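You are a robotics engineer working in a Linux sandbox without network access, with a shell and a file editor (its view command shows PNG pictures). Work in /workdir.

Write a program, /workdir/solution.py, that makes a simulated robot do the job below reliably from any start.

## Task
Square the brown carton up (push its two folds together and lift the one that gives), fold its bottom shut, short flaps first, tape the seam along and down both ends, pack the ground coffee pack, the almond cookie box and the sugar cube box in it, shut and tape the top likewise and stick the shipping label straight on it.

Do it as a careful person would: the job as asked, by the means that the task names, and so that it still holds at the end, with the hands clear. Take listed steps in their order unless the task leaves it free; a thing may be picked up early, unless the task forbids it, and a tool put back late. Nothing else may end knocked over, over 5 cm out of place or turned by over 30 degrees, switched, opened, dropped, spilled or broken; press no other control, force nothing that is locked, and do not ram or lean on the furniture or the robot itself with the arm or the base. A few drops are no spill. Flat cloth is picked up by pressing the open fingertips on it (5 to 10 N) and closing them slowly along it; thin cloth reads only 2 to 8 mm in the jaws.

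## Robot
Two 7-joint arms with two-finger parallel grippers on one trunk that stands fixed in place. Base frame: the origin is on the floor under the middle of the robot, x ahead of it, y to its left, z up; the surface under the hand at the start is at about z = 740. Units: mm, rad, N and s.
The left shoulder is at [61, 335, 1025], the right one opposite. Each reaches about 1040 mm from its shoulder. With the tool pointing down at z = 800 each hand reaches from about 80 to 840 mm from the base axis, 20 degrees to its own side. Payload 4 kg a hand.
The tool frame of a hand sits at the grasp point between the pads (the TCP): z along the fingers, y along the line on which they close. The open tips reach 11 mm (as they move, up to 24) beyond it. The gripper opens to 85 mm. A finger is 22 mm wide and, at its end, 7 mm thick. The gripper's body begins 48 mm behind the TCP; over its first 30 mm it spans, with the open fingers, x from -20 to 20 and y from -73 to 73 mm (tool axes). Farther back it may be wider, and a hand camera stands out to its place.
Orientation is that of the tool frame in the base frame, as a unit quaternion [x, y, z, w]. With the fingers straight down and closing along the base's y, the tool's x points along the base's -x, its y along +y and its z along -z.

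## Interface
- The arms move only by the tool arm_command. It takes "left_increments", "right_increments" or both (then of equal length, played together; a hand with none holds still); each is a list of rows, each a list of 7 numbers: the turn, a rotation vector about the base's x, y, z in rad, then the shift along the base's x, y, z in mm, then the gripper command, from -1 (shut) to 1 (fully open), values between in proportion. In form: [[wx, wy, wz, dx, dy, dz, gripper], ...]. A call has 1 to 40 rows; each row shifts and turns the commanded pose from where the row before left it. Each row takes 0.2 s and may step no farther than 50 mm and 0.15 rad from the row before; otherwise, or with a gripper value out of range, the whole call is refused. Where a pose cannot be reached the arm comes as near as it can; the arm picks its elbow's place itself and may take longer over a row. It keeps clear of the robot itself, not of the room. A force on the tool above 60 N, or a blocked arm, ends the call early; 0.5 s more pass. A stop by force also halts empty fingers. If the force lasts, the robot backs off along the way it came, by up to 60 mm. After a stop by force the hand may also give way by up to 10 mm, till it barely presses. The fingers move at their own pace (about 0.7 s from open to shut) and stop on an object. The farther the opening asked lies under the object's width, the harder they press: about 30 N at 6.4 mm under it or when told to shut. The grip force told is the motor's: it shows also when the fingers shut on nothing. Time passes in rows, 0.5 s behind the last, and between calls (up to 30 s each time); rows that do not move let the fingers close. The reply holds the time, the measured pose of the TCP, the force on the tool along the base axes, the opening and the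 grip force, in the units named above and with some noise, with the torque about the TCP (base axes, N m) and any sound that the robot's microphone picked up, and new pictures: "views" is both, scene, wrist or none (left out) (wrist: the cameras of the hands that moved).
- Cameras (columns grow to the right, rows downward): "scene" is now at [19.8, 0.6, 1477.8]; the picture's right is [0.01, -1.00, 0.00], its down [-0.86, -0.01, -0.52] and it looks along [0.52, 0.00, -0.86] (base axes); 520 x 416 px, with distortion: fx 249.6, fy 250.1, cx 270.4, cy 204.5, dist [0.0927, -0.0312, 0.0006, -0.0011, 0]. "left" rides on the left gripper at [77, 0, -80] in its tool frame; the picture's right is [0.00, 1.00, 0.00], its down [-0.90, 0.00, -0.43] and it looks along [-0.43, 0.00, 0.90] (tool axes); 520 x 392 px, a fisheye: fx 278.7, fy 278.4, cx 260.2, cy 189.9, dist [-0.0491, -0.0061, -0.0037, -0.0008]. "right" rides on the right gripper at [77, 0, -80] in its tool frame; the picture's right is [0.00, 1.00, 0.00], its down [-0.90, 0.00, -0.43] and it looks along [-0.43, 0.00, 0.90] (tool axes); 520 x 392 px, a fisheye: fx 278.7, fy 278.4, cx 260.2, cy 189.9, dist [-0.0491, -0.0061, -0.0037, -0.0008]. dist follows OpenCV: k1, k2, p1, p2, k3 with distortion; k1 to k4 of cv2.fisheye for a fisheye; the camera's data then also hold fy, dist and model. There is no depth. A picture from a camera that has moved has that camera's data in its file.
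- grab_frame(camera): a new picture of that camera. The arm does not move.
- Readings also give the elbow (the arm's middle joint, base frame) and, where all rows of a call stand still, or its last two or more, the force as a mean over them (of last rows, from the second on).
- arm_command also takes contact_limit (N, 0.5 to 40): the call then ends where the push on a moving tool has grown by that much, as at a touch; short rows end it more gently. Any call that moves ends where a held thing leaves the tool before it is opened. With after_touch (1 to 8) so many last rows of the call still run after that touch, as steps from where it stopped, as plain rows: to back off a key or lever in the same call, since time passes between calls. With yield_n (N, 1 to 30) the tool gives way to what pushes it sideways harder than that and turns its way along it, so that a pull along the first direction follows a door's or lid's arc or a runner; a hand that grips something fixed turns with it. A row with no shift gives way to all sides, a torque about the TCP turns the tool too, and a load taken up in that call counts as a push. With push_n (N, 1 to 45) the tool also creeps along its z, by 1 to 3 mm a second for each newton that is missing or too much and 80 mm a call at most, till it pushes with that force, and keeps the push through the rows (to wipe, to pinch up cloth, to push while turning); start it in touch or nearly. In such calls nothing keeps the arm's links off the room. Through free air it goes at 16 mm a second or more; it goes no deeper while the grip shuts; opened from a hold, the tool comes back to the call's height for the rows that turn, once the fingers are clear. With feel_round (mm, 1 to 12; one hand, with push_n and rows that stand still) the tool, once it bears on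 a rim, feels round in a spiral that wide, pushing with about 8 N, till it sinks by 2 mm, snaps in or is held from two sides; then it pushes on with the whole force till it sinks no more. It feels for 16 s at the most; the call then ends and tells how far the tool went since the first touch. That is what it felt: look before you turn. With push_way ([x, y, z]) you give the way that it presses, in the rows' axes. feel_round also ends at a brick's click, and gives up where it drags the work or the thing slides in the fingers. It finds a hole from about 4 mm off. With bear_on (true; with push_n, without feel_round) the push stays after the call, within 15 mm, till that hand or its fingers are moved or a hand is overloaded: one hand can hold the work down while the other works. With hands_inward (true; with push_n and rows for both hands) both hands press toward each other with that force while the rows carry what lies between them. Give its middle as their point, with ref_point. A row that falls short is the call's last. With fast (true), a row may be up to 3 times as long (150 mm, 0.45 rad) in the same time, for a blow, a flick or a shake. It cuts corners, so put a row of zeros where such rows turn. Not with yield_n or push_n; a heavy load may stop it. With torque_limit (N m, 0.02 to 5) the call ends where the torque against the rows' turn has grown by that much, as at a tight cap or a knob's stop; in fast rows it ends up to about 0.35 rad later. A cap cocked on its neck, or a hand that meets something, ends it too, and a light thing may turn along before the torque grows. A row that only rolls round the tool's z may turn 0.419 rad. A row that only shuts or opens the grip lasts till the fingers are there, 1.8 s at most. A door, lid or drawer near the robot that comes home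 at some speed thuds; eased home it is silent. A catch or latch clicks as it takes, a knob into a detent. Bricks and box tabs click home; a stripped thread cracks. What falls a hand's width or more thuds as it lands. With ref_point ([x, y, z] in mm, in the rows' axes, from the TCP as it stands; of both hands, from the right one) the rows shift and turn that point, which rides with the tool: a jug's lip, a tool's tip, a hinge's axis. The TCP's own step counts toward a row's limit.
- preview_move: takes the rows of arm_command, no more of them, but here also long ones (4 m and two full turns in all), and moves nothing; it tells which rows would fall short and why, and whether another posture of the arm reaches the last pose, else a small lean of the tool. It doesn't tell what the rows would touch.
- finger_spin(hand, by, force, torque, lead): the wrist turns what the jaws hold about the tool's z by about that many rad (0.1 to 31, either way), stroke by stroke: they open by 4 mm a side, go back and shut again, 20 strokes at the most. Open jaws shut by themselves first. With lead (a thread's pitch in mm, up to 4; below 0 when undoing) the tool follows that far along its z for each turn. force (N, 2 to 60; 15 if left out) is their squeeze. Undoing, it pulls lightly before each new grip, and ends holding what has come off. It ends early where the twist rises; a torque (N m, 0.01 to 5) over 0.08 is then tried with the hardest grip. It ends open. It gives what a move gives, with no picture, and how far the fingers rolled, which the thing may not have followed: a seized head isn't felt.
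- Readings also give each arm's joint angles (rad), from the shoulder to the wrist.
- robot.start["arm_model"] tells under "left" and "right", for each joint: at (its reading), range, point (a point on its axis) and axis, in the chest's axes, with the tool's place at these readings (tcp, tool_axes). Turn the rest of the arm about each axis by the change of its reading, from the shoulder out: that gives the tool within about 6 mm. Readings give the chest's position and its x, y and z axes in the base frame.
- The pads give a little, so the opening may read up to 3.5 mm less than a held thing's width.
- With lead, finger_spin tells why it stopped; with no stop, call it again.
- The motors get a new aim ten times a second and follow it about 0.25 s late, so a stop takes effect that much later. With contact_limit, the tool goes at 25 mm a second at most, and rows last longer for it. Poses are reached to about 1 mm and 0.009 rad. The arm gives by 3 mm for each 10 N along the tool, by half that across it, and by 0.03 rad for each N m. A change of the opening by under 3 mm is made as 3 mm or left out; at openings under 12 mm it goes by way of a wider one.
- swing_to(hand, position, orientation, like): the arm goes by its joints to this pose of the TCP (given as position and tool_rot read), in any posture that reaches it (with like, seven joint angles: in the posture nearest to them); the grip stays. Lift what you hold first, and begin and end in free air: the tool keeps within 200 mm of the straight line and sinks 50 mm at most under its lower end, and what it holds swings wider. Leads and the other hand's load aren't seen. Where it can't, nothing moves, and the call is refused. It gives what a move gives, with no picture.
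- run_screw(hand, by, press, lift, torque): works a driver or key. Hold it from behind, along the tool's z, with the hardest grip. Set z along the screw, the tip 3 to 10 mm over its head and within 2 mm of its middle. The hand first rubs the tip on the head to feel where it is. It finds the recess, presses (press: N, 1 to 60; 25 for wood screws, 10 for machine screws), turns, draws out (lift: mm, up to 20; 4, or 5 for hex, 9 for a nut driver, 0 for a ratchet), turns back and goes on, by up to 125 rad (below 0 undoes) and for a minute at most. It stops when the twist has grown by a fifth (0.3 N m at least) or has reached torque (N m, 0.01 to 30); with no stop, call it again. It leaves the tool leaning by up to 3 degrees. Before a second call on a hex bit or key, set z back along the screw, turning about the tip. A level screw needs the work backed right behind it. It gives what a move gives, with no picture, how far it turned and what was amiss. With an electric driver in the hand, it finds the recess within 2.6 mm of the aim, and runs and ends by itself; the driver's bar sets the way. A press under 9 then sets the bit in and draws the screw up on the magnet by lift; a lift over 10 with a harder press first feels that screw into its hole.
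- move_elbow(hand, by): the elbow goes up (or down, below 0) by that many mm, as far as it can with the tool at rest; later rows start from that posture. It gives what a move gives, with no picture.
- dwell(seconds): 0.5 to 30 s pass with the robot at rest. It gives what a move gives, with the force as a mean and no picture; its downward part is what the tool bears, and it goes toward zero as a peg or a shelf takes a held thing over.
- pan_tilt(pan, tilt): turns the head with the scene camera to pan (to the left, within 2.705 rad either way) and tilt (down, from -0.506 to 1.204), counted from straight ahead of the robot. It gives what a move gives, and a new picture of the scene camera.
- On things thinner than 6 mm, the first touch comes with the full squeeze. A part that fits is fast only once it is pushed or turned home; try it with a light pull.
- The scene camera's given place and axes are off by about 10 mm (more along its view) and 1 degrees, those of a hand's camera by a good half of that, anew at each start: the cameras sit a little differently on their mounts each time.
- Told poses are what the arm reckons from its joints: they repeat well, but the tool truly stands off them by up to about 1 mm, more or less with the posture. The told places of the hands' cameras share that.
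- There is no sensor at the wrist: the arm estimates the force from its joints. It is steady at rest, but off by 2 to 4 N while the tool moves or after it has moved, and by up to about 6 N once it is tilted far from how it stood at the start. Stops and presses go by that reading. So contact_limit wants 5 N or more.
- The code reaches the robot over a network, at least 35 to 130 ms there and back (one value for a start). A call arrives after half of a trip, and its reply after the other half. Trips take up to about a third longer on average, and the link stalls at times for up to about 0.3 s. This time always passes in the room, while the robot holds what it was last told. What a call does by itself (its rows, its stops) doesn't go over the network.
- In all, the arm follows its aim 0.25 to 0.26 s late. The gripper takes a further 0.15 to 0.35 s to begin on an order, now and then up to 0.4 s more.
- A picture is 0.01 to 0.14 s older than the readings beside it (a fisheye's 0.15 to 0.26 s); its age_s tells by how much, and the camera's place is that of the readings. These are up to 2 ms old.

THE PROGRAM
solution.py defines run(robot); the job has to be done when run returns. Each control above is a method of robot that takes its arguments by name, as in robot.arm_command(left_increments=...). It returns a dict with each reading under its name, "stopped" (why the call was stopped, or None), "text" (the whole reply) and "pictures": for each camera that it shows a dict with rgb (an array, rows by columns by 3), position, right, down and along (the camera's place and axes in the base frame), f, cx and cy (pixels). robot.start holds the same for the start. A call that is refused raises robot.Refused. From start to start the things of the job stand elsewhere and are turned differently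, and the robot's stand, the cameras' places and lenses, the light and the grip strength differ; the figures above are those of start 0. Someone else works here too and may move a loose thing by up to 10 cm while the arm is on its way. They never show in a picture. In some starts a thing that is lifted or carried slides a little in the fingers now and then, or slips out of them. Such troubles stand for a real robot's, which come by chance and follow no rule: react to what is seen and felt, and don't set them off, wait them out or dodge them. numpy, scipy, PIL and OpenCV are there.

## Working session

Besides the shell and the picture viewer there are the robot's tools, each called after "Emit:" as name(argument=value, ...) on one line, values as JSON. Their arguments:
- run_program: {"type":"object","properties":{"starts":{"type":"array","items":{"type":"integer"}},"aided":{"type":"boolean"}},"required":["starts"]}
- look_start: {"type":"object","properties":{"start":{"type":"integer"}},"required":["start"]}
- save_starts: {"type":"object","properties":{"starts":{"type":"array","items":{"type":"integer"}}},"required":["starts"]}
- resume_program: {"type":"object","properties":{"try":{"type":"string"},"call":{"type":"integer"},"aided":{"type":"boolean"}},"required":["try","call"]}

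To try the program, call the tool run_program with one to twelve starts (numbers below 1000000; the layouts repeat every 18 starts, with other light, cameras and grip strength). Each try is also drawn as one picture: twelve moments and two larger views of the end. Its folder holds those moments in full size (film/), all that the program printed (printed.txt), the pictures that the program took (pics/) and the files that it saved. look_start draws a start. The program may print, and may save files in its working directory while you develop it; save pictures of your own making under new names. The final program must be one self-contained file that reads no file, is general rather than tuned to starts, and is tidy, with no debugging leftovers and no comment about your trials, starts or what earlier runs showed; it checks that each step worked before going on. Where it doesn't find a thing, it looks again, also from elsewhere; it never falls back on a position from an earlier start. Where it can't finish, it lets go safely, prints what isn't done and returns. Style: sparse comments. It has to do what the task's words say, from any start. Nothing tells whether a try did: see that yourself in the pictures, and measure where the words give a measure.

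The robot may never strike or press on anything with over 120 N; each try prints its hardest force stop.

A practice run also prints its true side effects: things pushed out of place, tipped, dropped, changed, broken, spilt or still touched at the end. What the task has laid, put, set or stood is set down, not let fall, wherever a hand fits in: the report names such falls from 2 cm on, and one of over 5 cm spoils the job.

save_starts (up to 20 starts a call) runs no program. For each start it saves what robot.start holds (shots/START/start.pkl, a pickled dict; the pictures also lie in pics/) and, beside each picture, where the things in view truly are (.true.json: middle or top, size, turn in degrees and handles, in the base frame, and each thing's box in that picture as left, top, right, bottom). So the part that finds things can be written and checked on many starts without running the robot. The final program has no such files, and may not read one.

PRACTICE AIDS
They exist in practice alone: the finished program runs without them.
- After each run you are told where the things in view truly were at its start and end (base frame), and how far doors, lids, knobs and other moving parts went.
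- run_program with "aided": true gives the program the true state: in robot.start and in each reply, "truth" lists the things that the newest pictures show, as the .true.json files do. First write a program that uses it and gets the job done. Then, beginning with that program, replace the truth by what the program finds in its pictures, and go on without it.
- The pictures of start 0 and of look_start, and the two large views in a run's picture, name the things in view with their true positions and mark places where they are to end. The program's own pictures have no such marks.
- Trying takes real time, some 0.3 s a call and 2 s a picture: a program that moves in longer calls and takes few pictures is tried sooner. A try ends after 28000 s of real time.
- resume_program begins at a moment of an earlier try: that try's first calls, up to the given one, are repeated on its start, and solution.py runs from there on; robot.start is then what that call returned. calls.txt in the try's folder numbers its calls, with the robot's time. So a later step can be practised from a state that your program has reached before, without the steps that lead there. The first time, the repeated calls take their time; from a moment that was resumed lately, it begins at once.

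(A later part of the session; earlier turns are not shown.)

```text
truly, at the start (base frame, mm): brown carton middle [496.0, -160.0, 742.0], turned -92.0 degrees; ground coffee pack middle [489.0, 13.0, 760.0], turned 170.0 degrees; brown carton inside top [451.0, -159.0, 813.0], turned -92.0 degrees; almond cookie box middle [454.0, 139.0, 759.0], turned -95.0 degrees; sugar cube box middle [775.0, -126.0, 755.0], turned 72.0 degrees; shipping label middle [662.0, 91.0, 815.0], turned -123.0 degrees; brown carton back wall middle [491.0, -300.0, 751.0], turned to 178.0 degrees (shut 90.0, open 0.0); brown carton back top flap middle [577.0, -303.0, 751.0], turned to 0.0 degrees (shut 90.0, open 0.0); brown carton back bottom flap middle [405.0, -297.0, 751.0], turned to 0.0 degrees (shut 90.0, open 0.0); red tape gun middle [586.0, -496.0, 769.0], turned 10.0 degrees; label feeder middle [687.0, 74.0, 777.0], turned -123.0 degrees; brown carton front top flap middle [582.0, -163.0, 742.0], turned to 0.0 degrees (shut 90.0, open 0.0); brown carton left wall middle [497.0, -130.0, 748.0], turned to 2.0 degrees (shut 90.0, open 0.0); brown carton front bottom flap middle [410.0, -157.0, 742.0], turned to 0.0 degrees (shut 90.0, open 0.0); brown carton left top flap middle [579.0, -133.0, 748.0], turned to 0.0 degrees (shut 90.0, open 0.0); brown carton left bottom flap middle [414.0, -127.0, 748.0], turned to 0.0 degrees (shut 90.0, open 0.0)
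truly, at the end (base frame, mm): brown carton middle [500.0, -140.0, 792.0], turned 15.0 degrees; shipping label middle [512.0, -174.0, 845.0], turned -76.0 degrees; red tape gun middle [587.0, -498.0, 769.0], turned 9.0 degrees; brown carton back top flap middle [533.0, -243.0, 843.0], turned to 90.1 degrees (shut 90.0, open 0.0); brown carton left top flap middle [457.0, -225.0, 839.0], turned to 89.9 degrees (shut 90.0, open 0.0); brown carton back wall middle [542.0, -277.0, 792.0], turned to 92.0 degrees (shut 90.0, open 0.0); brown carton left wall middle [423.0, -236.0, 792.0], turned to 88.0 degrees (shut 90.0, open 0.0); brown carton front top flap middle [509.0, -174.0, 843.0], turned to 90.2 degrees (shut 90.0, open 0.0); brown carton right top flap middle [585.0, -192.0, 839.0], turned to 89.9 degrees (shut 90.0, open 0.0); red napkin middle [752.0, 321.0, 748.0], its own corners [[722.0, 448.0, 741.0], [791.0, 266.0, 755.0], [769.0, 368.0, 755.0], [880.0, 315.0, 749.0]], 36% lying open; brown carton right wall middle [619.0, -182.0, 792.0], turned to 88.0 degrees (shut 90.0, open 0.0)
truly, parts that move: brown carton back wall turns from 90 (shut) to 0 (open) degrees: 178 at the start, 50.9 to 178 on the way, 92 at the end; brown carton back top flap turns from 90 (shut) to 0 (open) degrees: 0 at the start, -78.6 to 90.3 on the way, 90.1 at the end; brown carton back bottom flap turns from 90 (shut) to 0 (open) degrees: 0 at the start, -34 to 90.3 on the way, 90 at the end; brown carton front top flap turns from 90 (shut) to 0 (open) degrees: 0 at the start, -76.1 to 90.3 on the way, 90.2 at the end; brown carton left wall turns from 90 (shut) to 0 (open) degrees: 2 at the start, 2 to 129.1 on the way, 88 at the end; brown carton front bottom flap turns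 from 90 (shut) to 0 (open) degrees: 0 at the start, -45.9 to 91 on the way, 90 at the end; brown carton left top flap turns from 90 (shut) to 0 (open) degrees: 0 at the start, 0 to 108 on the way, 89.9 at the end; brown carton left bottom flap turns from 90 (shut) to 0 (open) degrees: 0 at the start, 0 to 112.2 on the way, 89.7 at the end

start 331: the program ran to its end; ended at 667 s after 308 calls; force stops 0; side effects: none; picture: runs/077_start331/film.png
truly, at the start (base frame, mm): brown carton middle [422.0, -202.0, 742.0], turned -95.0 degrees; ground coffee pack middle [390.0, 0.0, 760.0], turned 9.0 degrees; brown carton inside top [378.0, -198.0, 813.0], turned -95.0 degrees; almond cookie box middle [277.0, 95.0, 759.0], turned 94.0 degrees; sugar cube box middle [397.0, 121.0, 755.0], turned 80.0 degrees; shipping label middle [540.0, 38.0, 815.0], turned -120.0 degrees; label feeder middle [566.0, 23.0, 777.0], turned -120.0 degrees; red napkin middle [602.0, 271.0, 748.0], its own corners [[572.0, 398.0, 741.0], [641.0, 216.0, 754.0], [619.0, 318.0, 755.0], [730.0, 265.0, 749.0]], 36% lying open; brown carton back wall middle [410.0, -341.0, 751.0], turned to 178.0 degrees (shut 90.0, open 0.0); brown carton back top flap middle [496.0, -349.0, 751.0], turned to 0.0 degrees (shut 90.0, open 0.0); brown carton back bottom flap middle [324.0, -334.0, 751.0], turned to 0.0 degrees (shut 90.0, open 0.0); brown carton front top flap middle [508.0, -209.0, 742.0], turned to 0.0 degrees (shut 90.0, open 0.0); brown carton left wall middle [425.0, -172.0, 748.0], turned to 2.0 degrees (shut 90.0, open 0.0); brown carton left top flap middle [507.0, -179.0, 748.0], turned to 0.0 degrees (shut 90.0, open 0.0); brown carton front bottom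 flap middle [336.0, -194.0, 742.0], turned to 0.0 degrees (shut 90.0, open 0.0); brown carton left bottom flap middle [342.0, -165.0, 748.0], turned to 0.0 degrees (shut 90.0, open 0.0)
truly, at the end (base frame, mm): brown carton middle [451.0, -130.0, 792.0], turned 20.0 degrees; shipping label middle [466.0, -160.0, 845.0], turned -71.0 degrees; red tape gun middle [416.0, -548.0, 769.0], turned -6.0 degrees; brown carton back top flap middle [493.0, -229.0, 843.0], turned to 90.1 degrees (shut 90.0, open 0.0); brown carton left top flap middle [416.0, -219.0, 839.0], turned to 89.9 degrees (shut 90.0, open 0.0); brown carton back wall middle [506.0, -263.0, 792.0], turned to 91.9 degrees (shut 90.0, open 0.0); red napkin middle [602.0, 271.0, 747.0], its own corners [[572.0, 398.0, 741.0], [641.0, 216.0, 755.0], [619.0, 318.0, 755.0], [730.0, 265.0, 749.0]], 36% lying open; brown carton left wall middle [383.0, -232.0, 792.0], turned to 88.1 degrees (shut 90.0, open 0.0); brown carton front top flap middle [464.0, -163.0, 843.0], turned to 90.2 degrees (shut 90.0, open 0.0); brown carton right top flap middle [541.0, -174.0, 839.0], turned to 89.9 degrees (shut 90.0, open 0.0); brown carton right wall middle [574.0, -161.0, 792.0], turned to 88.1 degrees (shut 90.0, open 0.0)
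truly, parts that move: brown carton back wall turns from 90 (shut) to 0 (open) degrees: 178 at the start, 50.6 to 178 on the way, 91.9 at the end; brown carton back top flap turns from 90 (shut) to 0 (open) degrees: 0 at the start, -79.7 to 90.3 on the way, 90.1 at the end; brown carton back bottom flap turns from 90 (shut) to 0 (open) degrees: 0 at the start, -41.3 to 90.3 on the way, 90 at the end; brown carton front top flap turns from 90 (shut) to 0 (open) degrees: 0 at the start, -76.2 to 90.3 on the way, 90.2 at the end; brown carton left wall turns from 90 (shut) to 0 (open) degrees: 2 at the start, 2 to 129.4 on the way, 88.1 at the end; brown carton left top flap turns from 90 (shut) to 0 (open) degrees: 0 at the start, 0 to 108.2 on the way, 89.9 at the end; brown carton front bottom flap turns from 90 (shut) to 0 (open) degrees: 0 at the start, -41 to 91 on the way, 90 at the end; brown carton left bottom flap turns from 90 (shut) to 0 (open) degrees: 0 at the start, 0 to 115 on the way, 89.7 at the end

start 332: the program ran to its end; ended at 683 s after 319 calls; force stops 0; side effects: none; picture: runs/077_start332/film.png
truly, at the start (base frame, mm): brown carton middle [636.0, -215.0, 742.0], turned -79.0 degrees; ground coffee pack middle [421.0, 8.0, 760.0], turned -88.0 degrees; brown carton inside top [592.0, -224.0, 813.0], turned -79.0 degrees; almond cookie box middle [393.0, -197.0, 759.0], turned 33.0 degrees; sugar cube box middle [568.0, 13.0, 755.0], turned -75.0 degrees; shipping label middle [706.0, -26.0, 815.0], turned -90.0 degrees; brown carton back bottom flap middle [578.0, -369.0, 751.0], turned to 0.0 degrees (shut 90.0, open 0.0); brown carton back wall middle [663.0, -352.0, 751.0], turned to 178.0 degrees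 (shut 90.0, open 0.0); brown carton front bottom flap middle [551.0, -232.0, 742.0], turned to 0.0 degrees (shut 90.0, open 0.0); brown carton left bottom flap middle [549.0, -201.0, 748.0], turned to 0.0 degrees (shut 90.0, open 0.0); red tape gun middle [531.0, -554.0, 769.0], turned 3.0 degrees; brown carton left wall middle [630.0, -186.0, 748.0], turned to 2.0 degrees (shut 90.0, open 0.0); brown carton back top flap middle [748.0, -336.0, 751.0], turned to 0.0 degrees (shut 90.0, open 0.0); brown carton front top flap middle [721.0, -199.0, 742.0], turned to 0.0 degrees (shut 90.0, open 0.0); brown carton left top flap middle [711.0, -170.0, 748.0], turned to 0.0 degrees (shut 90.0, open 0.0); carton leaflet middle [888.0, -339.0, 873.0], turned -80.0 degrees
truly, at the end (base frame, mm): brown carton middle [467.0, -153.0, 792.0], turned 17.0 degrees; shipping label middle [482.0, -188.0, 845.0], turned -74.0 degrees; red tape gun middle [533.0, -558.0, 769.0], turned 4.0 degrees; brown carton back top flap middle [506.0, -254.0, 843.0], turned to 90.0 degrees (shut 90.0, open 0.0); brown carton left top flap middle [428.0, -239.0, 839.0], turned to 89.9 degrees (shut 90.0, open 0.0); brown carton back wall middle [516.0, -288.0, 792.0], turned to 92.7 degrees (shut 90.0, open 0.0); brown carton left wall middle [395.0, -252.0, 792.0], turned to 87.3 degrees (shut 90.0, open 0.0); brown carton front top flap middle [478.0, -187.0, 843.0], turned to 90.3 degrees (shut 90.0, open 0.0); brown carton right top flap middle [555.0, -202.0, 839.0], turned to 89.9 degrees (shut 90.0, open 0.0); red napkin middle [702.0, 221.0, 748.0], its own corners [[672.0, 348.0, 741.0], [741.0, 166.0, 754.0], [719.0, 268.0, 755.0], [830.0, 215.0, 749.0]], 36% lying open; brown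 carton right wall middle [589.0, -190.0, 792.0], turned to 87.3 degrees (shut 90.0, open 0.0)
truly, parts that move: brown carton back bottom flap turns from 90 (shut) to 0 (open) degrees: 0 at the start, -30.2 to 90.2 on the way, 90 at the end; brown carton back wall turns from 90 (shut) to 0 (open) degrees: 178 at the start, 51.2 to 178 on the way, 92.7 at the end; brown carton front bottom flap turns from 90 (shut) to 0 (open) degrees: 0 at the start, -47.8 to 90.9 on the way, 90 at the end; brown carton left bottom flap turns from 90 (shut) to 0 (open) degrees: 0 at the start, 0 to 115.7 on the way, 89.7 at the end; brown carton left wall turns from 90 (shut) to 0 (open) degrees: 2 at the start, 2 to 128.8 on the way, 87.3 at the end; brown carton back top flap turns from 90 (shut) to 0 (open) degrees: 0 at the start, -77.7 to 90.3 on the way, 90 at the end; brown carton front top flap turns from 90 (shut) to 0 (open) degrees: 0 at the start, -77.2 to 90.3 on the way, 90.3 at the end; brown carton left top flap turns from 90 (shut) to 0 (open) degrees: 0 at the start, 0 to 108 on the way, 89.9 at the end

start 333: the program ran to its end; ended at 418 s after 190 calls; force stops 0; side effects: none; picture: runs/077_start333/film.png
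truly, at the start (base frame, mm): ground coffee pack middle [507.0, 143.0, 760.0], turned -14.0 degrees; brown carton inside top [646.0, -44.0, 813.0], turned -95.0 degrees; almond cookie box middle [483.0, 286.0, 759.0], turned -43.0 degrees; sugar cube box middle [645.0, 192.0, 755.0], turned 104.0 degrees; shipping label middle [757.0, 176.0, 815.0], turned -72.0 degrees; brown carton back bottom flap middle [592.0, -179.0, 751.0], turned to 0.0 degrees (shut 90.0, open 0.0); brown carton back wall middle [678.0, -187.0, 751.0], turned to 178.0 degrees (shut 90.0, open 0.0); brown carton front bottom flap middle [605.0, -40.0, 742.0], turned to 0.0 degrees (shut 90.0, open 0.0); brown carton left bottom flap middle [611.0, -10.0, 748.0], turned to 0.0 degrees (shut 90.0, open 0.0); red tape gun middle [624.0, -421.0, 769.0], turned 2.0 degrees; brown carton left wall middle [693.0, -18.0, 748.0], turned to 2.0 degrees (shut 90.0, open 0.0); brown carton back top flap middle [764.0, -195.0, 751.0], turned to 0.0 degrees (shut 90.0, open 0.0); brown carton front top flap middle [776.0, -55.0, 742.0], turned to 0.0 degrees (shut 90.0, open 0.0); brown carton left top flap middle [775.0, -25.0, 748.0], turned to 0.0 degrees (shut 90.0, open 0.0)
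truly, at the end (base frame, mm): brown carton middle [532.0, -141.0, 792.0], turned 13.0 degrees; ground coffee pack middle [601.0, -200.0, 767.0], turned -79.0 degrees; brown carton inside top [548.0, -211.0, 748.0], turned 13.0 degrees; almond cookie box middle [507.0, -210.0, 766.0], turned -77.0 degrees; sugar cube box middle [645.0, 192.0, 755.0], turned 104.0 degrees; shipping label middle [757.0, 176.0, 815.0], turned -72.0 degrees; brown carton back top flap middle [574.0, -302.0, 871.0], turned to -38.7 degrees (shut 90.0, open 0.0); brown carton left top flap middle [451.0, -233.0, 875.0], turned to -1.3 degrees (shut 90.0, open 0.0); red tape gun middle [627.0, -421.0, 769.0], turned 2.0 degrees; brown carton back wall middle [569.0, -280.0, 792.0], turned to 92.4 degrees (shut 90.0, open 0.0); brown carton left wall middle [451.0, -233.0, 792.0], turned to 87.6 degrees (shut 90.0, open 0.0); brown carton right top flap middle [650.0, -188.0, 875.0], turned to 0.6 degrees (shut 90.0, open 0.0); brown carton left bottom flap middle [486.0, -224.0, 745.0], turned to 89.8 degrees (shut 90.0, open 0.0); brown carton back bottom flap middle [562.0, -245.0, 742.0], turned to 90.0 degrees (shut 90.0, open 0.0); brown carton front top flap middle [527.0, -119.0, 870.0], turned to -40.1 degrees (shut 90.0, open 0.0); red napkin middle [752.0, 421.0, 748.0], its own corners [[722.0, 548.0, 741.0], [791.0, 367.0, 754.0], [769.0, 468.0, 755.0], [880.0, 415.0, 749.0]], 36% lying open
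truly, parts that move: brown carton back bottom flap turns from 90 (shut) to 0 (open) degrees: 0 at the start, -41.1 to 90.3 on the way, 90 at the end; brown carton back wall turns from 90 (shut) to 0 (open) degrees: 178 at the start, 50.8 to 178 on the way, 92.4 at the end; brown carton front bottom flap turns from 90 (shut) to 0 (open) degrees: 0 at the start, -40.1 to 90.9 on the way, 90.1 at the end; brown carton left bottom flap turns from 90 (shut) to 0 (open) degrees: 0 at the start, 0 to 109.9 on the way, 89.8 at the end; brown carton left wall turns from 90 (shut) to 0 (open) degrees: 2 at the start, 2 to 129.2 on the way, 87.6 at the end; brown carton back top flap turns from 90 (shut) to 0 (open) degrees: 0 at the start, -75.7 to 3 on the way, -38.7 at the end; brown carton front top flap turns from 90 (shut) to 0 (open) degrees: 0 at the start, -78.3 to 1.7 on the way, -40.1 at the end; brown carton left top flap turns from 90 (shut) to 0 (open) degrees: 0 at the start, -1.3 to 0 on the way, -1.3 at the end
Stopped: a pose is out of reach. Not done: packing, folding the top, taping the top, labelling.

start 334: the program ran to its end; ended at 699 s after 319 calls; force stops 0; side effects: none; picture: runs/077_start334/film.png
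truly, at the start (base frame, mm): ground coffee pack middle [367.0, 84.0, 760.0], turned 14.0 degrees; brown carton inside top [519.0, -166.0, 813.0], turned -4.0 degrees; almond cookie box middle [379.0, 203.0, 759.0], turned 20.0 degrees; sugar cube box middle [504.0, 125.0, 755.0], turned -86.0 degrees; shipping label middle [664.0, 120.0, 815.0], turned -97.0 degrees; label feeder middle [694.0, 116.0, 777.0], turned -97.0 degrees; brown carton left bottom flap middle [487.0, -202.0, 748.0], turned to 0.0 degrees (shut 90.0, open 0.0); brown carton left wall middle [492.0, -120.0, 748.0], turned to 2.0 degrees (shut 90.0, open 0.0); brown carton front bottom flap middle [517.0, -208.0, 742.0], turned to 0.0 degrees (shut 90.0, open 0.0); brown carton left top flap middle [497.0, -38.0, 748.0], turned to 0.0 degrees (shut 90.0, open 0.0); red napkin middle [652.0, 371.0, 748.0], its own corners [[622.0, 498.0, 741.0], [691.0, 316.0, 754.0], [669.0, 418.0, 755.0], [780.0, 365.0, 749.0]], 36% lying open; brown carton front top flap middle [528.0, -36.0, 742.0], turned to 0.0 degrees (shut 90.0, open 0.0); red tape gun middle [485.0, -419.0, 769.0], turned 26.0 degrees; brown carton back top flap middle [667.0, -45.0, 751.0], turned to 0.0 degrees (shut 90.0, open 0.0); brown carton back bottom flap middle [656.0, -217.0, 751.0], turned to 0.0 degrees (shut 90.0, open 0.0); brown carton back wall middle [662.0, -131.0, 751.0], turned to 178.0 degrees (shut 90.0, open 0.0)
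truly, at the end (base frame, mm): brown carton middle [443.0, -111.0, 792.0], turned 27.0 degrees; shipping label middle [464.0, -142.0, 845.0], turned -63.0 degrees; red tape gun middle [482.0, -420.0, 769.0], turned 25.0 degrees; brown carton back top flap middle [497.0, -204.0, 843.0], turned to 90.1 degrees (shut 90.0, open 0.0); red napkin middle [652.0, 371.0, 747.0], its own corners [[622.0, 498.0, 741.0], [691.0, 316.0, 754.0], [669.0, 418.0, 755.0], [780.0, 365.0, 749.0]], 37% lying open; brown carton left top flap middle [419.0, -202.0, 839.0], turned to 89.9 degrees (shut 90.0, open 0.0); brown carton back wall middle [513.0, -236.0, 792.0], turned to 92.5 degrees (shut 90.0, open 0.0); brown carton left wall middle [387.0, -220.0, 792.0], turned to 87.5 degrees (shut 90.0, open 0.0); brown carton front top flap middle [459.0, -143.0, 843.0], turned to 90.2 degrees (shut 90.0, open 0.0); brown carton right top flap middle [538.0, -145.0, 839.0], turned to 89.9 degrees (shut 90.0, open 0.0)
truly, parts that move: brown carton left bottom flap turns from 90 (shut) to 0 (open) degrees: 0 at the start, 0 to 111.9 on the way, 89.7 at the end; brown carton left wall turns from 90 (shut) to 0 (open) degrees: 2 at the start, 2 to 129.3 on the way, 87.5 at the end; brown carton front bottom flap turns from 90 (shut) to 0 (open) degrees: 0 at the start, -30.9 to 90.7 on the way, 90 at the end; brown carton left top flap turns from 90 (shut) to 0 (open) degrees: 0 at the start, 0 to 107.3 on the way, 89.9 at the end; brown carton front top flap turns from 90 (shut) to 0 (open) degrees: 0 at the start, -78.4 to 90.3 on the way, 90.2 at the end; brown carton back top flap turns from 90 (shut) to 0 (open) degrees: 0 at the start, -74.4 to 90.3 on the way, 90.1 at the end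; brown carton back bottom flap turns from 90 (shut) to 0 (open) degrees: 0 at the start, -49.1 to 90.3 on the way, 90 at the end; brown carton back wall turns from 90 (shut) to 0 (open) degrees: 178 at the start, 50.7 to 178 on the way, 92.5 at the end

start 335: the program ran to its end; ended at 682 s after 312 calls; force stops 0; side effects: none; picture: runs/077_start335/film.png
truly, at the start (base frame, mm): ground coffee pack middle [442.0, 37.0, 760.0], turned -107.0 degrees; brown carton inside top [530.0, -125.0, 813.0], turned -91.0 degrees; almond cookie box middle [538.0, 149.0, 759.0], turned -180.0 degrees; sugar cube box middle [579.0, 28.0, 755.0], turned -16.0 degrees; shipping label middle [697.0, 100.0, 815.0], turned -104.0 degrees; brown carton back bottom flap middle [485.0, -264.0, 751.0], turned to 0.0 degrees (shut 90.0, open 0.0); brown carton back wall middle [571.0, -266.0, 751.0], turned to 178.0 degrees (shut 90.0, open 0.0); brown carton front bottom flap middle [488.0, -124.0, 742.0], turned to 0.0 degrees (shut 90.0, open 0.0); brown carton left bottom flap middle [492.0, -94.0, 748.0], turned to 0.0 degrees (shut 90.0, open 0.0); brown carton left wall middle [575.0, -96.0, 748.0], turned to 2.0 degrees (shut 90.0, open 0.0); brown carton back top flap middle [658.0, -268.0, 751.0], turned to 0.0 degrees (shut 90.0, open 0.0); brown carton front top flap middle [660.0, -128.0, 742.0], turned to 0.0 degrees (shut 90.0, open 0.0); brown carton left top flap middle [657.0, -98.0, 748.0], turned to 0.0 degrees (shut 90.0, open 0.0); carton leaflet middle [820.0, -265.0, 873.0], turned -92.0 degrees; red tape gun middle [512.0, -536.0, 769.0], turned 5.0 degrees; label feeder middle [726.0, 92.0, 777.0], turned -104.0 degrees
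truly, at the end (base frame, mm): brown carton middle [461.0, -129.0, 792.0], turned 17.0 degrees; shipping label middle [475.0, -162.0, 845.0], turned -74.0 degrees; red tape gun middle [514.0, -538.0, 769.0], turned 5.0 degrees; brown carton back top flap middle [497.0, -231.0, 843.0], turned to 90.0 degrees (shut 90.0, open 0.0); brown carton back wall middle [507.0, -265.0, 792.0], turned to 92.0 degrees (shut 90.0, open 0.0); brown carton left top flap middle [420.0, -215.0, 839.0], turned to 89.9 degrees (shut 90.0, open 0.0); brown carton left wall middle [387.0, -226.0, 792.0], turned to 88.0 degrees (shut 90.0, open 0.0); brown carton front top flap middle [471.0, -163.0, 843.0], turned to 90.2 degrees (shut 90.0, open 0.0); brown carton right top flap middle [548.0, -179.0, 839.0], turned to 89.9 degrees (shut 90.0, open 0.0); red napkin middle [702.0, 320.0, 747.0], its own corners [[672.0, 448.0, 741.0], [741.0, 265.0, 755.0], [719.0, 368.0, 755.0], [830.0, 315.0, 749.0]], 37% lying open; brown carton right wall middle [582.0, -168.0, 792.0], turned to 88.0 degrees (shut 90.0, open 0.0)
truly, parts that move: brown carton back bottom flap turns from 90 (shut) to 0 (open) degrees: 0 at the start, -48.8 to 90.3 on the way, 90 at the end; brown carton back wall turns from 90 (shut) to 0 (open) degrees: 178 at the start, 51.2 to 178 on the way, 92 at the end; brown carton front bottom flap turns from 90 (shut) to 0 (open) degrees: 0 at the start, -31.4 to 91 on the way, 90 at the end; brown carton left bottom flap turns from 90 (shut) to 0 (open) degrees: 0 at the start, 0 to 112.7 on the way, 89.7 at the end; brown carton left wall turns from 90 (shut) to 0 (open) degrees: 2 at the start, 2 to 128.8 on the way, 88 at the end; brown carton back top flap turns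 from 90 (shut) to 0 (open) degrees: 0 at the start, -78.6 to 90.3 on the way, 90 at the end; brown carton front top flap turns from 90 (shut) to 0 (open) degrees: 0 at the start, -73.2 to 90.3 on the way, 90.2 at the end; brown carton left top flap turns from 90 (shut) to 0 (open) degrees: 0 at the start, 0 to 108.1 on the way, 89.9 at the end
```

```bash
cd /workdir && ls runs/077_start333 runs/077_start333/film && tail -22 runs/077_start333/calls.txt | cut -c1-260; cat mont.py; ls runs/077_start333/pics | tail -8
```

```text
runs/077_start333:
calls.txt
film
film.png
pics
printed.txt
solution.py

runs/077_start333/film:
00_0s.png
01_13s.png
02_37s.png
03_63s.png
04_100s.png
05_123s.png
06_157s.png
07_185s.png
08_231s.png
09_284s.png
10_357s.png
11_418s.png
167 375.5 s arm_command
168 377.5 s arm_command
169 379.6 s arm_command
170 379.7 s grab_frame
171 380.1 s grab_frame
172 383.1 s arm_command
173 385.9 s arm_command
174 385.9 s grab_frame
175 387.4 s arm_command
176 389.4 s arm_command
177 391.5 s arm_command
178 393.7 s arm_command
179 397.8 s arm_command
180 399.0 s arm_command
181 399.1 s grab_frame
182 399.9 s arm_command
183 408.9 s arm_command
184 410.9 s arm_command
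185 412.8 s arm_command
186 413.7 s arm_command
187 414.5 s arm_command
188 418.0 s arm_command
import sys,cv2,numpy as np
def mont(ps,cols=3,s=1.0,out='/workdir/tmp/m.png'):
    ims=[]
    for p in ps:
        im=cv2.imread(p); im=cv2.copyMakeBorder(im,0,max(0,416-im.shape[0]),0,max(0,520-im.shape[1]),0)[:416,:520]
        im=cv2.resize(im,None,fx=s,fy=s); cv2.putText(im,p.split('/')[-1][:-4],(2,14),0,0.5,(0,255,0),1); ims.append(im)
    while len(ims)%cols: ims.append(ims[0]*0)
    cv2.imwrite(out,np.vstack([np.hstack(ims[i:i+cols]) for i in range(0,len(ims),cols)]))
if __name__=='__main__': mont(sys.argv[2:],int(sys.argv[1]))
207_right.json
207_right.png
208_right.json
208_right.png
211_left.json
211_left.png
219_left.json
219_left.png
```

View /workdir/runs/077_start333/film.png

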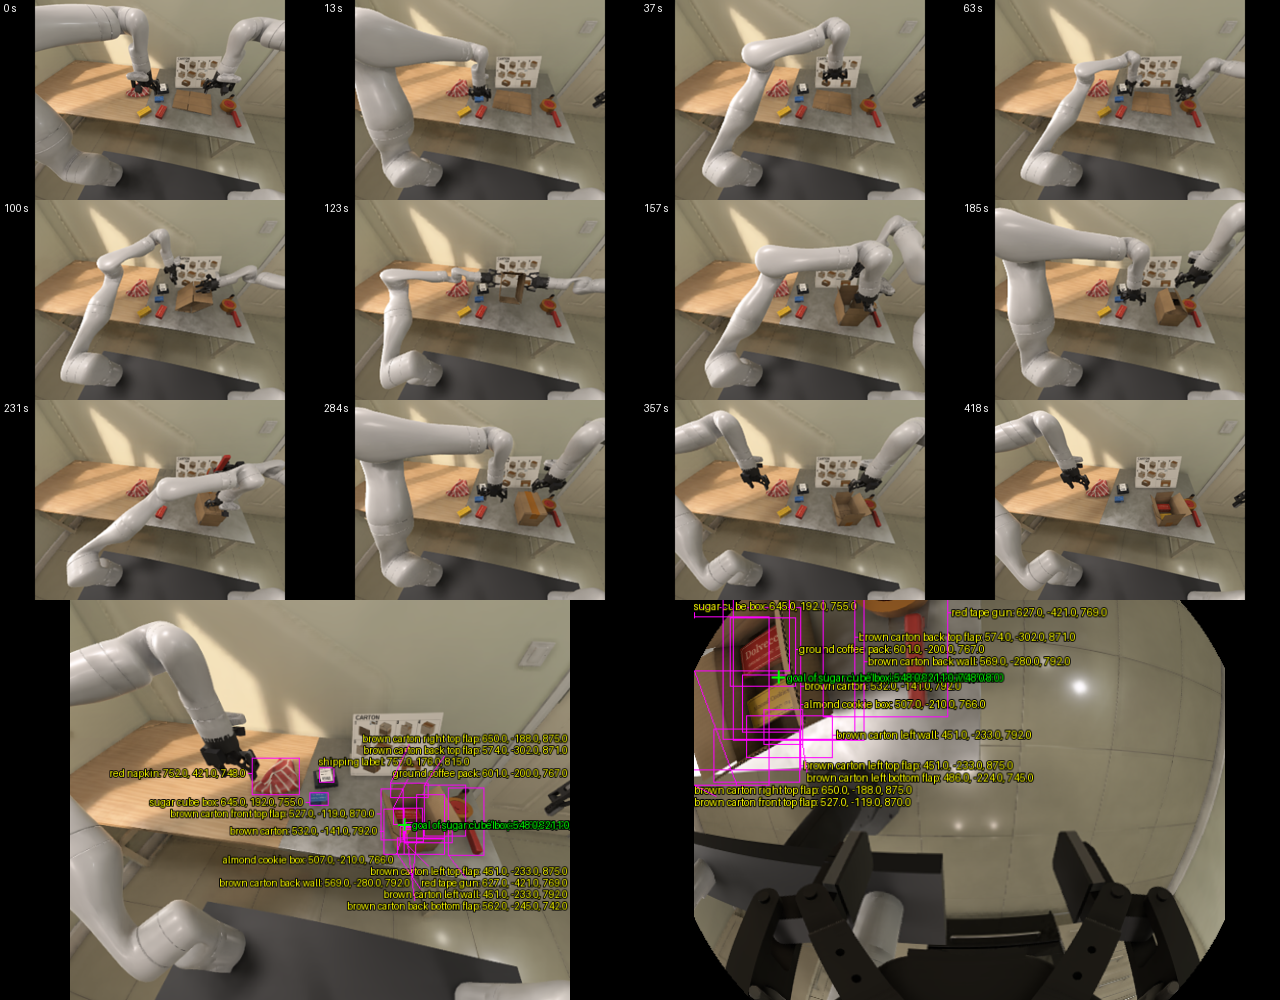

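```bash
cd /workdir && python3 mk.py until=8 nopeek && cat src/60_plan.py
```

```text
2299 lines


def first_easy(arms, ranked, paths, enough=0.2, tries=14):
    """The first of the ranked (cost, place) whose paths the arms manage well, else the best of them."""
    top, choice = -9.0, None
    for _, place in ranked[:tries]:
        ease = 9.0
        for h, path in paths(place):
            ease = min(ease, arms[h].best(path)[0], (STRETCH - max(norm(wrist(h, pose)) for pose in path)) / 100)
            if ease <= top:
                break
        dbg("   try %.0f %.0f %.0f cost %.0f ease %.2f" % (*place.c[:2], place.yaw, _, ease))
        if ease > top:
            top, choice = ease, place
        if ease > enough:
            break
    if choice is None:
        raise Trouble("there is no room to work in")
    return choice


def spaced(ranked):
    """The ranked places without those that lie close to a better one."""
    out = []
    for cost, place in sorted(ranked, key=lambda r: r[0]):
        if all(norm(place.c - p.c) + 4 * abs(place.yaw - p.yaw) > 28 for _, p in out):
            out.append((cost, place))
        if len(out) == 60:
            break
    return out


def squaring_place(arms, places):
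    """Where the flat carton has to lie so that both hands fit at its folds."""
    flat = places["flat carton"]
    room, depth = Room({k: v for k, v in places.items() if k != "flat carton"}), ground(places)
    zero = Place(0, 0, 0)
    poses = [lifter_pose(zero, 0, 207), blocker_pose(zero, 17, 7), *opening_paths(zero)["right"][6:20:3]]
    hands = zero.local(np.vstack([hand_points(p) for p in poses]))
    hands = hands[hands[:, 2] < 90]
    rim, walls = np.vstack([outline(-100, 241, -121, 121, 5), filled(-60, 200, -80, 80, 5, 45)]), block(-60, 200, -45, 45, 0, 0)
    centre = flat.at(70, 0)
    options = [flat] + [Place(centre[0] + dx, centre[1] + dy, yaw).moved(-70, 0)
                        for dx in range(-240, 181, 20) for dy in range(-90, 91, 10) for yaw in range(-120, -59, 6)]
    ranked = []
    for group in (options[i:i + 200] for i in range(0, len(options), 200)):
        fingers, edges = (room.gap(np.array([o.put(points) for o in group])) for points in (hands, rim))
        inside = depth(np.array([o.put(walls) for o in group])).min(-1)
        for o, f, e, d in zip(group, fingers, edges, inside):
            cost = 4 * max(0, 14 - f) + 20 * max(0, 4 - f) + 3 * max(0, -d) + 0.05 * abs(wrap(o.yaw + 88))**1.7 + 0.3 * max(0, 380 - o.at(70, 0)[0])
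            cost += 0.8 * max(0, norm((o.at(140 - SHOVE, 0) - (61, 335, TABLE))) - 700)
            if o is not flat:
                cost += 15 + 5 * max(0, 10 - e) + 0.08 * norm(o.at(70, 0) - centre) + 0.1 * abs(wrap(o.yaw - flat.yaw))
            ranked.append((cost, o))
    least = min(4, room.gap(flat.put(rim))) - 6
    ranked = spaced((cost + 6 * max(0, least - room.gap(np.vstack([slide_place(flat, o, k).put(rim) for k in np.linspace(0, 1, 9)]))), o)
                    for cost, o in sorted(ranked, key=lambda r: r[0])[:250])

    def paths(o):
        tube = o.moved(170 - SHOVE, 0, 90)
        yield "left", opening_paths(o)["left"][::8]
        yield "right", opening_paths(o)["right"][2::8] + [bending_pose(o, 100, 30), bending_pose(o, 129)]
        for h in HANDS:
            yield h, [clamp_pose(h, tube, z, 90, gap, *STAND_HOLD) for z, gap in ((200, 45), (104, 45), (104, -6), (210, -6))]
    return first_easy(arms, ranked, paths)


def slide_place(flat, goal, k):
    return flat.moved(70, 0).toward(goal.moved(70, 0), k).moved(-70, 0)


def working_place(arms, places, depth, rim):
    """Where the carton has to stand: clear of the things, its seam in the direction that suits the arm with the gun, and so far
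    away that the gun's handle passes the shoulder."""
    room, zero = Room(places), Place(0, 0, 0)
    poses = [clamp_pose(h, zero, z, roll, gap, *hold) for h in HANDS for gap in (0, 30)
             for z, roll, hold in ((121, 180, STAND_HOLD), (121, 180, FLIP_HOLD), (55, 0, FLIP_HOLD))]
    hands = zero.local(np.vstack([hand_points(p) for p in poses]))
    hands = hands[hands[:, 2] < 110]
    gun = np.vstack([drum(112, 0, 32, rim - 60, rim - 30, 8), drum(150, 0, 32, rim - 60, rim - 30, 8), drum(200, 0, 30, rim + 20, rim + 90, 8)])
    body = filled(-104, 104, -74, 74, 5)
    ranked = []
    for x, y in itertools.product(range(420, 611, 10), range(-330, -89, 10)):
        yaw = math.degrees(math.atan2(y + 345, x - 60)) - (x - 495) * 0.065
        o = Place(x, y, yaw)
        near = min(room.gap(o.put(hands)), room.gap(o.put(gun)))
        cost = 2 * max(0, 45 - room.gap(o.put(body))) + 3 * max(0, 15 - near) + 20 * max(0, 3 - min(near, room.gap(o.put(body)) - 8))
        cost += 0.3 * max(0, 110 - room.gap(o.put(body))) * (rim == RIM_UP)
        cost += 4 * max(0, 85 - depth(o.c)) + 0.15 * math.hypot(x - 485, y + 205) + 0.5 * max(0, math.hypot(x - 61, y - 335) - 715)
        handle = norm((o.at(-343, 0) - SHOULDER["right"])[:2])
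        cost += 3 * max(0, 100 - handle) + 30 * max(0, 88 - handle)
        ranked.append((cost, o))

    def paths(o):
        for droop in (0, 36):
            yield "right", Gun(GUN_GRIP - X * droop * 0.4, droop).course(o, rim + 4, FAR_LEAN)
        yield "left", [*long_flaps(o, rim)["left"].approach(SPLAY if rim == RIM_UP else 30), span_pose(o, rim)]
    return first_easy(arms, spaced(ranked), paths, 0.15)


def labelling_place(arms, places, box):
    """Where the carton has to stand so that the left hand can hold the label level over it."""
    room = Room(places)
    ranked = [(0, box)]
    for dx, dy, yaw in itertools.product((0, 25, 50, 75), (0, -25, -50, -75), (5, 15, 25)):
        o = Place(box.c[0] + dx, box.c[1] + dy, yaw)
        hands = np.vstack([hand_points(clamp_pose(h, o, 55, 0, gap, *FLIP_HOLD)) for h in HANDS for gap in (0, 30)])
        if room.gap(hands) > 8 and room.gap(o.put(filled(-104, 104, -74, 74, 5))) > 20:
            ranked.append((math.hypot(o.c[0] - 480, o.c[1] + 210) + abs(yaw - 15), o))
    return first_easy(arms, spaced(ranked), lambda o: [("left", label_path(places["label"], o))], 0.12)


def grasping(arms, room, place, size, then=()):
    """The hand, and the thing's place turned to suit it, for taking one of the goods and lifting it; None if it lies badly."""
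    if room.gap(place.put(np.vstack([footprint(size, z) for z in (72, 110, 150, 175)]))) < 8:
        return None
    options = []
    for h, turned in itertools.product(HANDS, (place, place.moved(0, 0, 180))):
        path = [grasp_pose(turned, size, z) for z in (200, 130, 65, 0)]
        away = [norm(wrist(h, pose)) for pose in (path[0], *then)]
        if away[0] < 728 and room.gap(np.vstack([hand_points(p) for p in path])) > 6:
            options.append((5 * max(max(away), 690) + abs(roll_of(h, path[0][1]) + 50 * SIDE[h]) + 100 * (h == "right"), h, turned, path))
    return next(((h, turned) for _, h, turned, path in sorted(options, key=lambda o: o[0]) if arms[h].best(path)[0] > 0.08), None)


def dragging(arms, room, depth, place, size):
    """The hand, its axes and the shift with which one of the goods can be dragged to where it can be taken, or None."""
    body = footprint(size)
    least = min(8, room.gap(place.put(body)) - 1)
    leans = [0 * X] + [way * slope for slope in (0.45, 0.8) for way in (X, -X, Y, -Y)]
    for length, heading in itertools.product((30, 50, 70, 90, 115, 150), (180, 150, 210, 120, 240, 90, 270, 60, 300, 30, 330, 0)):
        d = vec(cosd(heading), sind(heading), 0) * length
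        goal = Place(*(place.c + d)[:2], place.yaw)
        if depth(goal.c) < min(depth(place.c), 10) or min(room.gap(place.put(body) + d * k) for k in (0.25, 0.5, 0.75, 1)) < least:
            continue
        if not grasping(arms, room, goal, size) or not grasping(arms, room, Place(*(goal.c - unit(d) * 12)[:2], place.yaw), size):
            continue
        options = []
        for h, roll, lean in itertools.product(HANDS, (0, -45, 45, -90, 90), leans):
            R = within_reach(h, place.at(0, 0, 130), tool(-Z + lean, rolled(h, roll)[:, 0]))
            path = [drag_pose(R, p, size, z) for p, z in ((place, 180), (place, 110), (place, 55), (place, 0), (goal, 0), (goal, 110), (goal, 180))]
            gap = min(room.gap(np.vstack([hand_points(p) for p in path])), 20)
            if gap > 5:
                options.append((norm(place.c - SHOULDER[h]) / 10 + 35 * norm(lean) + abs(roll) / 10 - 2 * gap, h, R, path))
        for _, h, R, path in sorted(options, key=lambda o: o[0])[:24]:
            if arms[h].best(path)[0] > 0.08:
                return h, R, d
    return None


def spare_place(arms, h, room, depth, cloth, size):
    """A free place on the bare table where that hand can set one of the goods down, well away from the carton."""
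    ranked, around = [], footprint(np.add(size, 40))
    for x, y, yaw in itertools.product(range(340, 661, 20), range(-40, 301, 20), (0, 35 * -SIDE[h], 70 * -SIDE[h])):
        o = Place(x, y, yaw)
        if depth(o.c) > -110 and depth(o.c - Y * 150) > 0:
            cost = 3 * max(0, 45 - room.gap(o.put(footprint(size)))) + 600 * cloth(o.put(around)) + max(0, -depth(o.c))
            ranked.append((cost + 0.4 * max(0, 100 - y) + 0.1 * abs(x - 480), o))
    for _, o in spaced(ranked):
        path = [grasp_pose(o, size, z) for z in (200, 130, 65, 0)]
        if room.gap(np.vstack([hand_points(p) for p in path])) > 10 and arms[h].best(path)[0] > 0.08 and grasping(arms, room, o, size):
            return o
    raise Trouble("there is no room to set the goods aside")
```

Emit:
run_program(starts=[333], aided=true)

```text
start 333: the program ran to its end; ended at 438 s after 211 calls; force stops 0; side effects: none; picture: runs/078_start333/film.png
truly, at the start (base frame, mm): ground coffee pack middle [507.0, 143.0, 760.0], turned -14.0 degrees; brown carton inside top [646.0, -44.0, 813.0], turned -95.0 degrees; almond cookie box middle [483.0, 286.0, 759.0], turned -43.0 degrees; sugar cube box middle [645.0, 192.0, 755.0], turned 104.0 degrees; shipping label middle [757.0, 176.0, 815.0], turned -72.0 degrees; brown carton back bottom flap middle [592.0, -179.0, 751.0], turned to 0.0 degrees (shut 90.0, open 0.0); brown carton back wall middle [678.0, -187.0, 751.0], turned to 178.0 degrees (shut 90.0, open 0.0); brown carton front bottom flap middle [605.0, -40.0, 742.0], turned to 0.0 degrees (shut 90.0, open 0.0); brown carton left bottom flap middle [611.0, -10.0, 748.0], turned to 0.0 degrees (shut 90.0, open 0.0); red tape gun middle [624.0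, -421.0, 769.0], turned 2.0 degrees; brown carton left wall middle [693.0, -18.0, 748.0], turned to 2.0 degrees (shut 90.0, open 0.0); brown carton back top flap middle [764.0, -195.0, 751.0], turned to 0.0 degrees (shut 90.0, open 0.0); brown carton front top flap middle [776.0, -55.0, 742.0], turned to 0.0 degrees (shut 90.0, open 0.0); brown carton left top flap middle [775.0, -25.0, 748.0], turned to 0.0 degrees (shut 90.0, open 0.0)
truly, at the end (base frame, mm): brown carton middle [529.0, -126.0, 792.0], turned 13.0 degrees; ground coffee pack middle [591.0, -186.0, 767.0], turned -77.0 degrees; brown carton inside top [545.0, -196.0, 748.0], turned 13.0 degrees; almond cookie box middle [509.0, -203.0, 766.0], turned -77.0 degrees; sugar cube box middle [583.0, -188.0, 802.0], turned 103.0 degrees; shipping label middle [757.0, 176.0, 815.0], turned -72.0 degrees; brown carton left top flap middle [449.0, -218.0, 875.0], turned to 0.0 degrees (shut 90.0, open 0.0); brown carton front top flap middle [524.0, -105.0, 871.0], turned to -37.6 degrees (shut 90.0, open 0.0); brown carton back top flap middle [573.0, -287.0, 870.0], turned to -40.7 degrees (shut 90.0, open 0.0); brown carton right top flap middle [647.0, -172.0, 875.0], turned to 0.0 degrees (shut 90.0, open 0.0); brown carton left wall middle [449.0, -218.0, 792.0], turned to 87.3 degrees (shut 90.0, open 0.0); brown carton back wall middle [568.0, -264.0, 792.0], turned to 92.7 degrees (shut 90.0, open 0.0); brown carton right wall middle [647.0, -172.0, 792.0], turned to 87.3 degrees (shut 90.0, open 0.0); brown carton left bottom flap middle [483.0, -209.0, 745.0], turned to 89.7 degrees (shut 90.0, open 0.0); brown carton front bottom flap middle [537.0, -161.0, 742.0], turned to 90.1 degrees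 (shut 90.0, open 0.0); brown carton back bottom flap middle [559.0, -230.0, 742.0], turned to 90.0 degrees (shut 90.0, open 0.0)
truly, parts that move: brown carton back bottom flap turns from 90 (shut) to 0 (open) degrees: 0 at the start, -43.2 to 90.3 on the way, 90 at the end; brown carton back wall turns from 90 (shut) to 0 (open) degrees: 178 at the start, 51 to 178 on the way, 92.7 at the end; brown carton front bottom flap turns from 90 (shut) to 0 (open) degrees: 0 at the start, -38.6 to 90.3 on the way, 90.1 at the end; brown carton left bottom flap turns from 90 (shut) to 0 (open) degrees: 0 at the start, 0 to 111.5 on the way, 89.7 at the end; brown carton left wall turns from 90 (shut) to 0 (open) degrees: 2 at the start, 2 to 129 on the way, 87.3 at the end; brown carton back top flap turns from 90 (shut) to 0 (open) degrees: 0 at the start, -79 to 2.4 on the way, -40.7 at the end; brown carton front top flap turns from 90 (shut) to 0 (open) degrees: 0 at the start, -73.9 to 1.9 on the way, -37.6 at the end; brown carton left top flap turns from 90 (shut) to 0 (open) degrees: 0 at the start, 0 to 0 on the way, 0 at the end
```

```bash
cd /workdir && tail -42 runs/078_start333/log.txt | cut -c1-250; cat runs/077_start333/pics/219_left.json | head -c 700; echo; sed -n 160,190p runs/077_start333/calls.txt | cut -c1-60 | tr '\n' ';'; ls runs/077_start333/pics | grep png | tail -12
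```

```text
#191 drag:2095 t=406 |l 646,191,809 F-0,1,-2 w0 |r 450,-500,1060 F-1,-0,-0 w85
        q -0.16,1.12,-0.94,1.18,0.87,1.25,-0.74 e430,398,1214 g27 | -1.20,0.73,-1.54,1.45,0.73,1.64,-0.27 e150,-590,1343 g0
#192 drag:2096 t=407 |l 646,192,794 F-1,1,-0 w0 |r 450,-500,1060 F-1,-0,-1 w85 STOP row 6 (left hand): touch
        q -0.17,1.14,-0.95,1.19,0.90,1.23,-0.76 e434,401,1204 g26 | -1.20,0.73,-1.54,1.45,0.73,1.64,-0.27 e150,-590,1343 g0
#193 drag:2097 t=409 |l 618,191,794 F4,-1,3 w0 |r 450,-500,1060 F-1,-0,-1 w85
        q -0.19,1.09,-0.94,1.32,0.90,1.16,-0.83 e423,409,1222 g25 | -1.20,0.73,-1.54,1.45,0.73,1.64,-0.27 e150,-590,1343 g0
#194 drag:2099 t=410 |l 617,192,905 F-0,0,-1 w0 |r 450,-500,1060 F-1,0,-1 w85
        q -0.20,0.96,-1.03,1.20,0.80,1.38,-0.75 e394,407,1269 g27 | -1.20,0.73,-1.54,1.45,0.73,1.64,-0.27 e150,-590,1343 g0
   found sugar cube box 618 193 106.9 q 0.83 ERR -0.6 -0.8 -0.1
#196 pick:2116 t=414 |l 617,192,853 F1,0,-1 w73 |r 450,-500,1060 F-0,-0,-2 w85
        q -0.39,1.15,-1.29,1.38,1.03,1.25,0.41 e408,485,1204 g0 | -1.20,0.73,-1.54,1.45,0.73,1.64,-0.27 e150,-590,1343 g0
   found sugar cube box 618 191 107.0 q 0.82 ERR -2.6 -0.6 -0.0
#198 pick:2119 t=416 |l 618,191,803 F1,-0,-1 w73 |r 450,-500,1060 F-1,-1,-2 w85
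        q -0.38,1.20,-1.23,1.42,1.07,1.16,0.38 e419,484,1182 g0 | -1.20,0.73,-1.54,1.45,0.73,1.64,-0.27 e150,-590,1343 g0
#199 pick:2120 t=418 |l 618,191,767 F0,-0,0 w73 |r 450,-500,1060 F-1,-1,-2 w85
        q -0.38,1.25,-1.20,1.44,1.13,1.11,0.36 e427,486,1161 g0 | -1.20,0.73,-1.54,1.45,0.73,1.64,-0.27 e150,-590,1343 g0
#200 pick:2120 t=420 |l 618,192,768 F-0,-0,2 w55 |r 450,-500,1060 F-1,-1,-2 w85
        q -0.38,1.25,-1.20,1.44,1.13,1.11,0.36 e426,486,1162 g35 | -1.20,0.73,-1.54,1.45,0.73,1.64,-0.27 e150,-590,1343 g0
#201 pick:2122 t=422 |l 618,191,983 F-0,0,-1 w55 |r 450,-500,1060 F-1,-1,-2 w85
        q -0.36,0.99,-1.39,1.17,0.89,1.50,0.50 e383,464,1260 g36 | -1.20,0.73,-1.54,1.45,0.73,1.64,-0.27 e150,-590,1343 g0
#202 put_down:2130 t=425 |l 578,-187,972 F-0,-0,-2 w55 |r 450,-500,1060 F-1,0,-0 w85
        q 0.60,1.12,-1.12,0.56,1.10,1.54,0.26 e376,126,1214 g35 | -1.20,0.73,-1.54,1.45,0.73,1.64,-0.27 e150,-590,1343 g0
   held sugar cube box q 0.93 [-2.  -0.1 -6.7  9.3] TRUE [-2.2 -0.3  0.1] tilt 10
#204 put_down:2135 t=427 |l 578,-191,855 F-1,-0,-3 w55 |r 450,-500,1060 F-1,0,-0 w85
        q 0.52,1.22,-1.08,0.81,1.14,1.29,0.12 e406,144,1175 g35 | -1.20,0.73,-1.54,1.45,0.73,1.64,-0.27 e150,-590,1343 g0
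#205 put_down:2136 t=430 |l 578,-191,818 F0,-1,-1 w55 |r 450,-500,1060 F-1,0,-0 w85 STOP row 11 (left hand): touch
        q 0.51,1.27,-1.08,0.84,1.18,1.25,0.09 e414,144,1156 g36 | -1.20,0.73,-1.54,1.45,0.73,1.64,-0.27 e150,-590,1343 g0
#206 put_down:2138 t=432 |l 579,-190,818 F1,1,-2 w67 |r 450,-500,1060 F-1,0,-0 w85
        q 0.51,1.27,-1.08,0.84,1.18,1.25,0.09 e414,144,1156 g0 | -1.20,0.73,-1.54,1.45,0.73,1.64,-0.27 e150,-590,1343 g0
#207 put_down:2140 t=434 |l 578,-191,970 F0,-0,-2 w67 |r 450,-500,1060 F-1,1,-0 w85
        q 0.60,1.12,-1.12,0.55,1.10,1.53,0.27 e376,125,1212 g0 | -1.20,0.73,-1.54,1.45,0.73,1.64,-0.27 e150,-590,1343 g0
   carton q 0.74 moved -2.1 1.0 -0.2 [-2. -0. -3. 45.  3.] ERR 2.7 0.9 -0.0
   T seen c=529,-126,792 yaw=13.0 tilt=90 bb=90 bt=-41 bw=93 fb=90 ft=-38 lt=0 lw=87 rb=90 rt=0 rw=87
   packed sugar cube box 5426
#210 see_open:1734 t=438 |l 430,75,999 F-0,-1,-1 w85 |r 514,-202,1057 F-1,1,-2 w85
        q -0.00,0.55,-0.98,1.53,0.47,1.31,-1.02 e275,339,1386 g0 | -0.54,0.63,-1.44,1.52,0.74,1.38,-0.68 e262,-464,1369 g0
   carton q 0.65 moved -1.3 -3.1 -0.2 [-3. -0. -3. 38.  1.] ERR 1.4 -2.1 -0.3
   T seen c=529,-126,792 yaw=13.0 tilt=90 bb=90 bt=-41 bw=93 fb=90 ft=-38 lb=90 lt=0 lw=87 rb=90 rt=0 rw=87
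== 8 folding the top  call 211 t=438 box 547 -198 12.7
== 9 taping the top  call 211 t=438 box 547 -198 12.7
== 10 labelling  call 211 t=438 box 547 -198 12.7
== 11 end  call 211 t=438 box 547 -198 12.7
{"position": [549.6, -261.9, 1072.0], "right": [-0.9554, -0.2172, 0.2003], "down": [-0.1623, 0.9523, 0.2584], "along": [-0.2468, 0.2144, -0.9451], "f": 278.7, "cx": 260.2, "cy": 189.9, "fy": 278.4, "dist": [-0.0491, -0.0061, -0.0037, -0.0008], "model": "fisheye", "age_s": 0.233}
160 361.2 s arm_command;161 363.2 s arm_command;162 365.4 s arm_command;163 367.5 s arm_command;164 370.3 s arm_command;165 370.3 s grab_frame;166 373.0 s arm_command;167 375.5 s arm_command;168 377.5 s arm_command;169 379.6 s arm_command;170 379.7 s grab_frame;171 380.1 s grab_frame;172 383.1 s arm_command;173 385.9 s arm_command;174 385.9 s grab_frame;175 387.4 s arm_command;176 389.4 s arm_command;177 391.5 s arm_command;178 393.7 s arm_command;179 397.8 s arm_command;180 399.0 s arm_command;181 399.1 s grab_frame;182 399.9 s arm_command;183 408.9 s arm_command;184 410.9 s arm_command;185 412.8 s arm_command;186 413.7 s arm_command;187 414.5 s arm_command;188 418.0 s arm_command;137_right.png
156_right.png
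159_right.png
160_right.png
185_right.png
191_right.png
195_right.png
201_right.png
207_right.png
208_right.png
211_left.png
219_left.png
```

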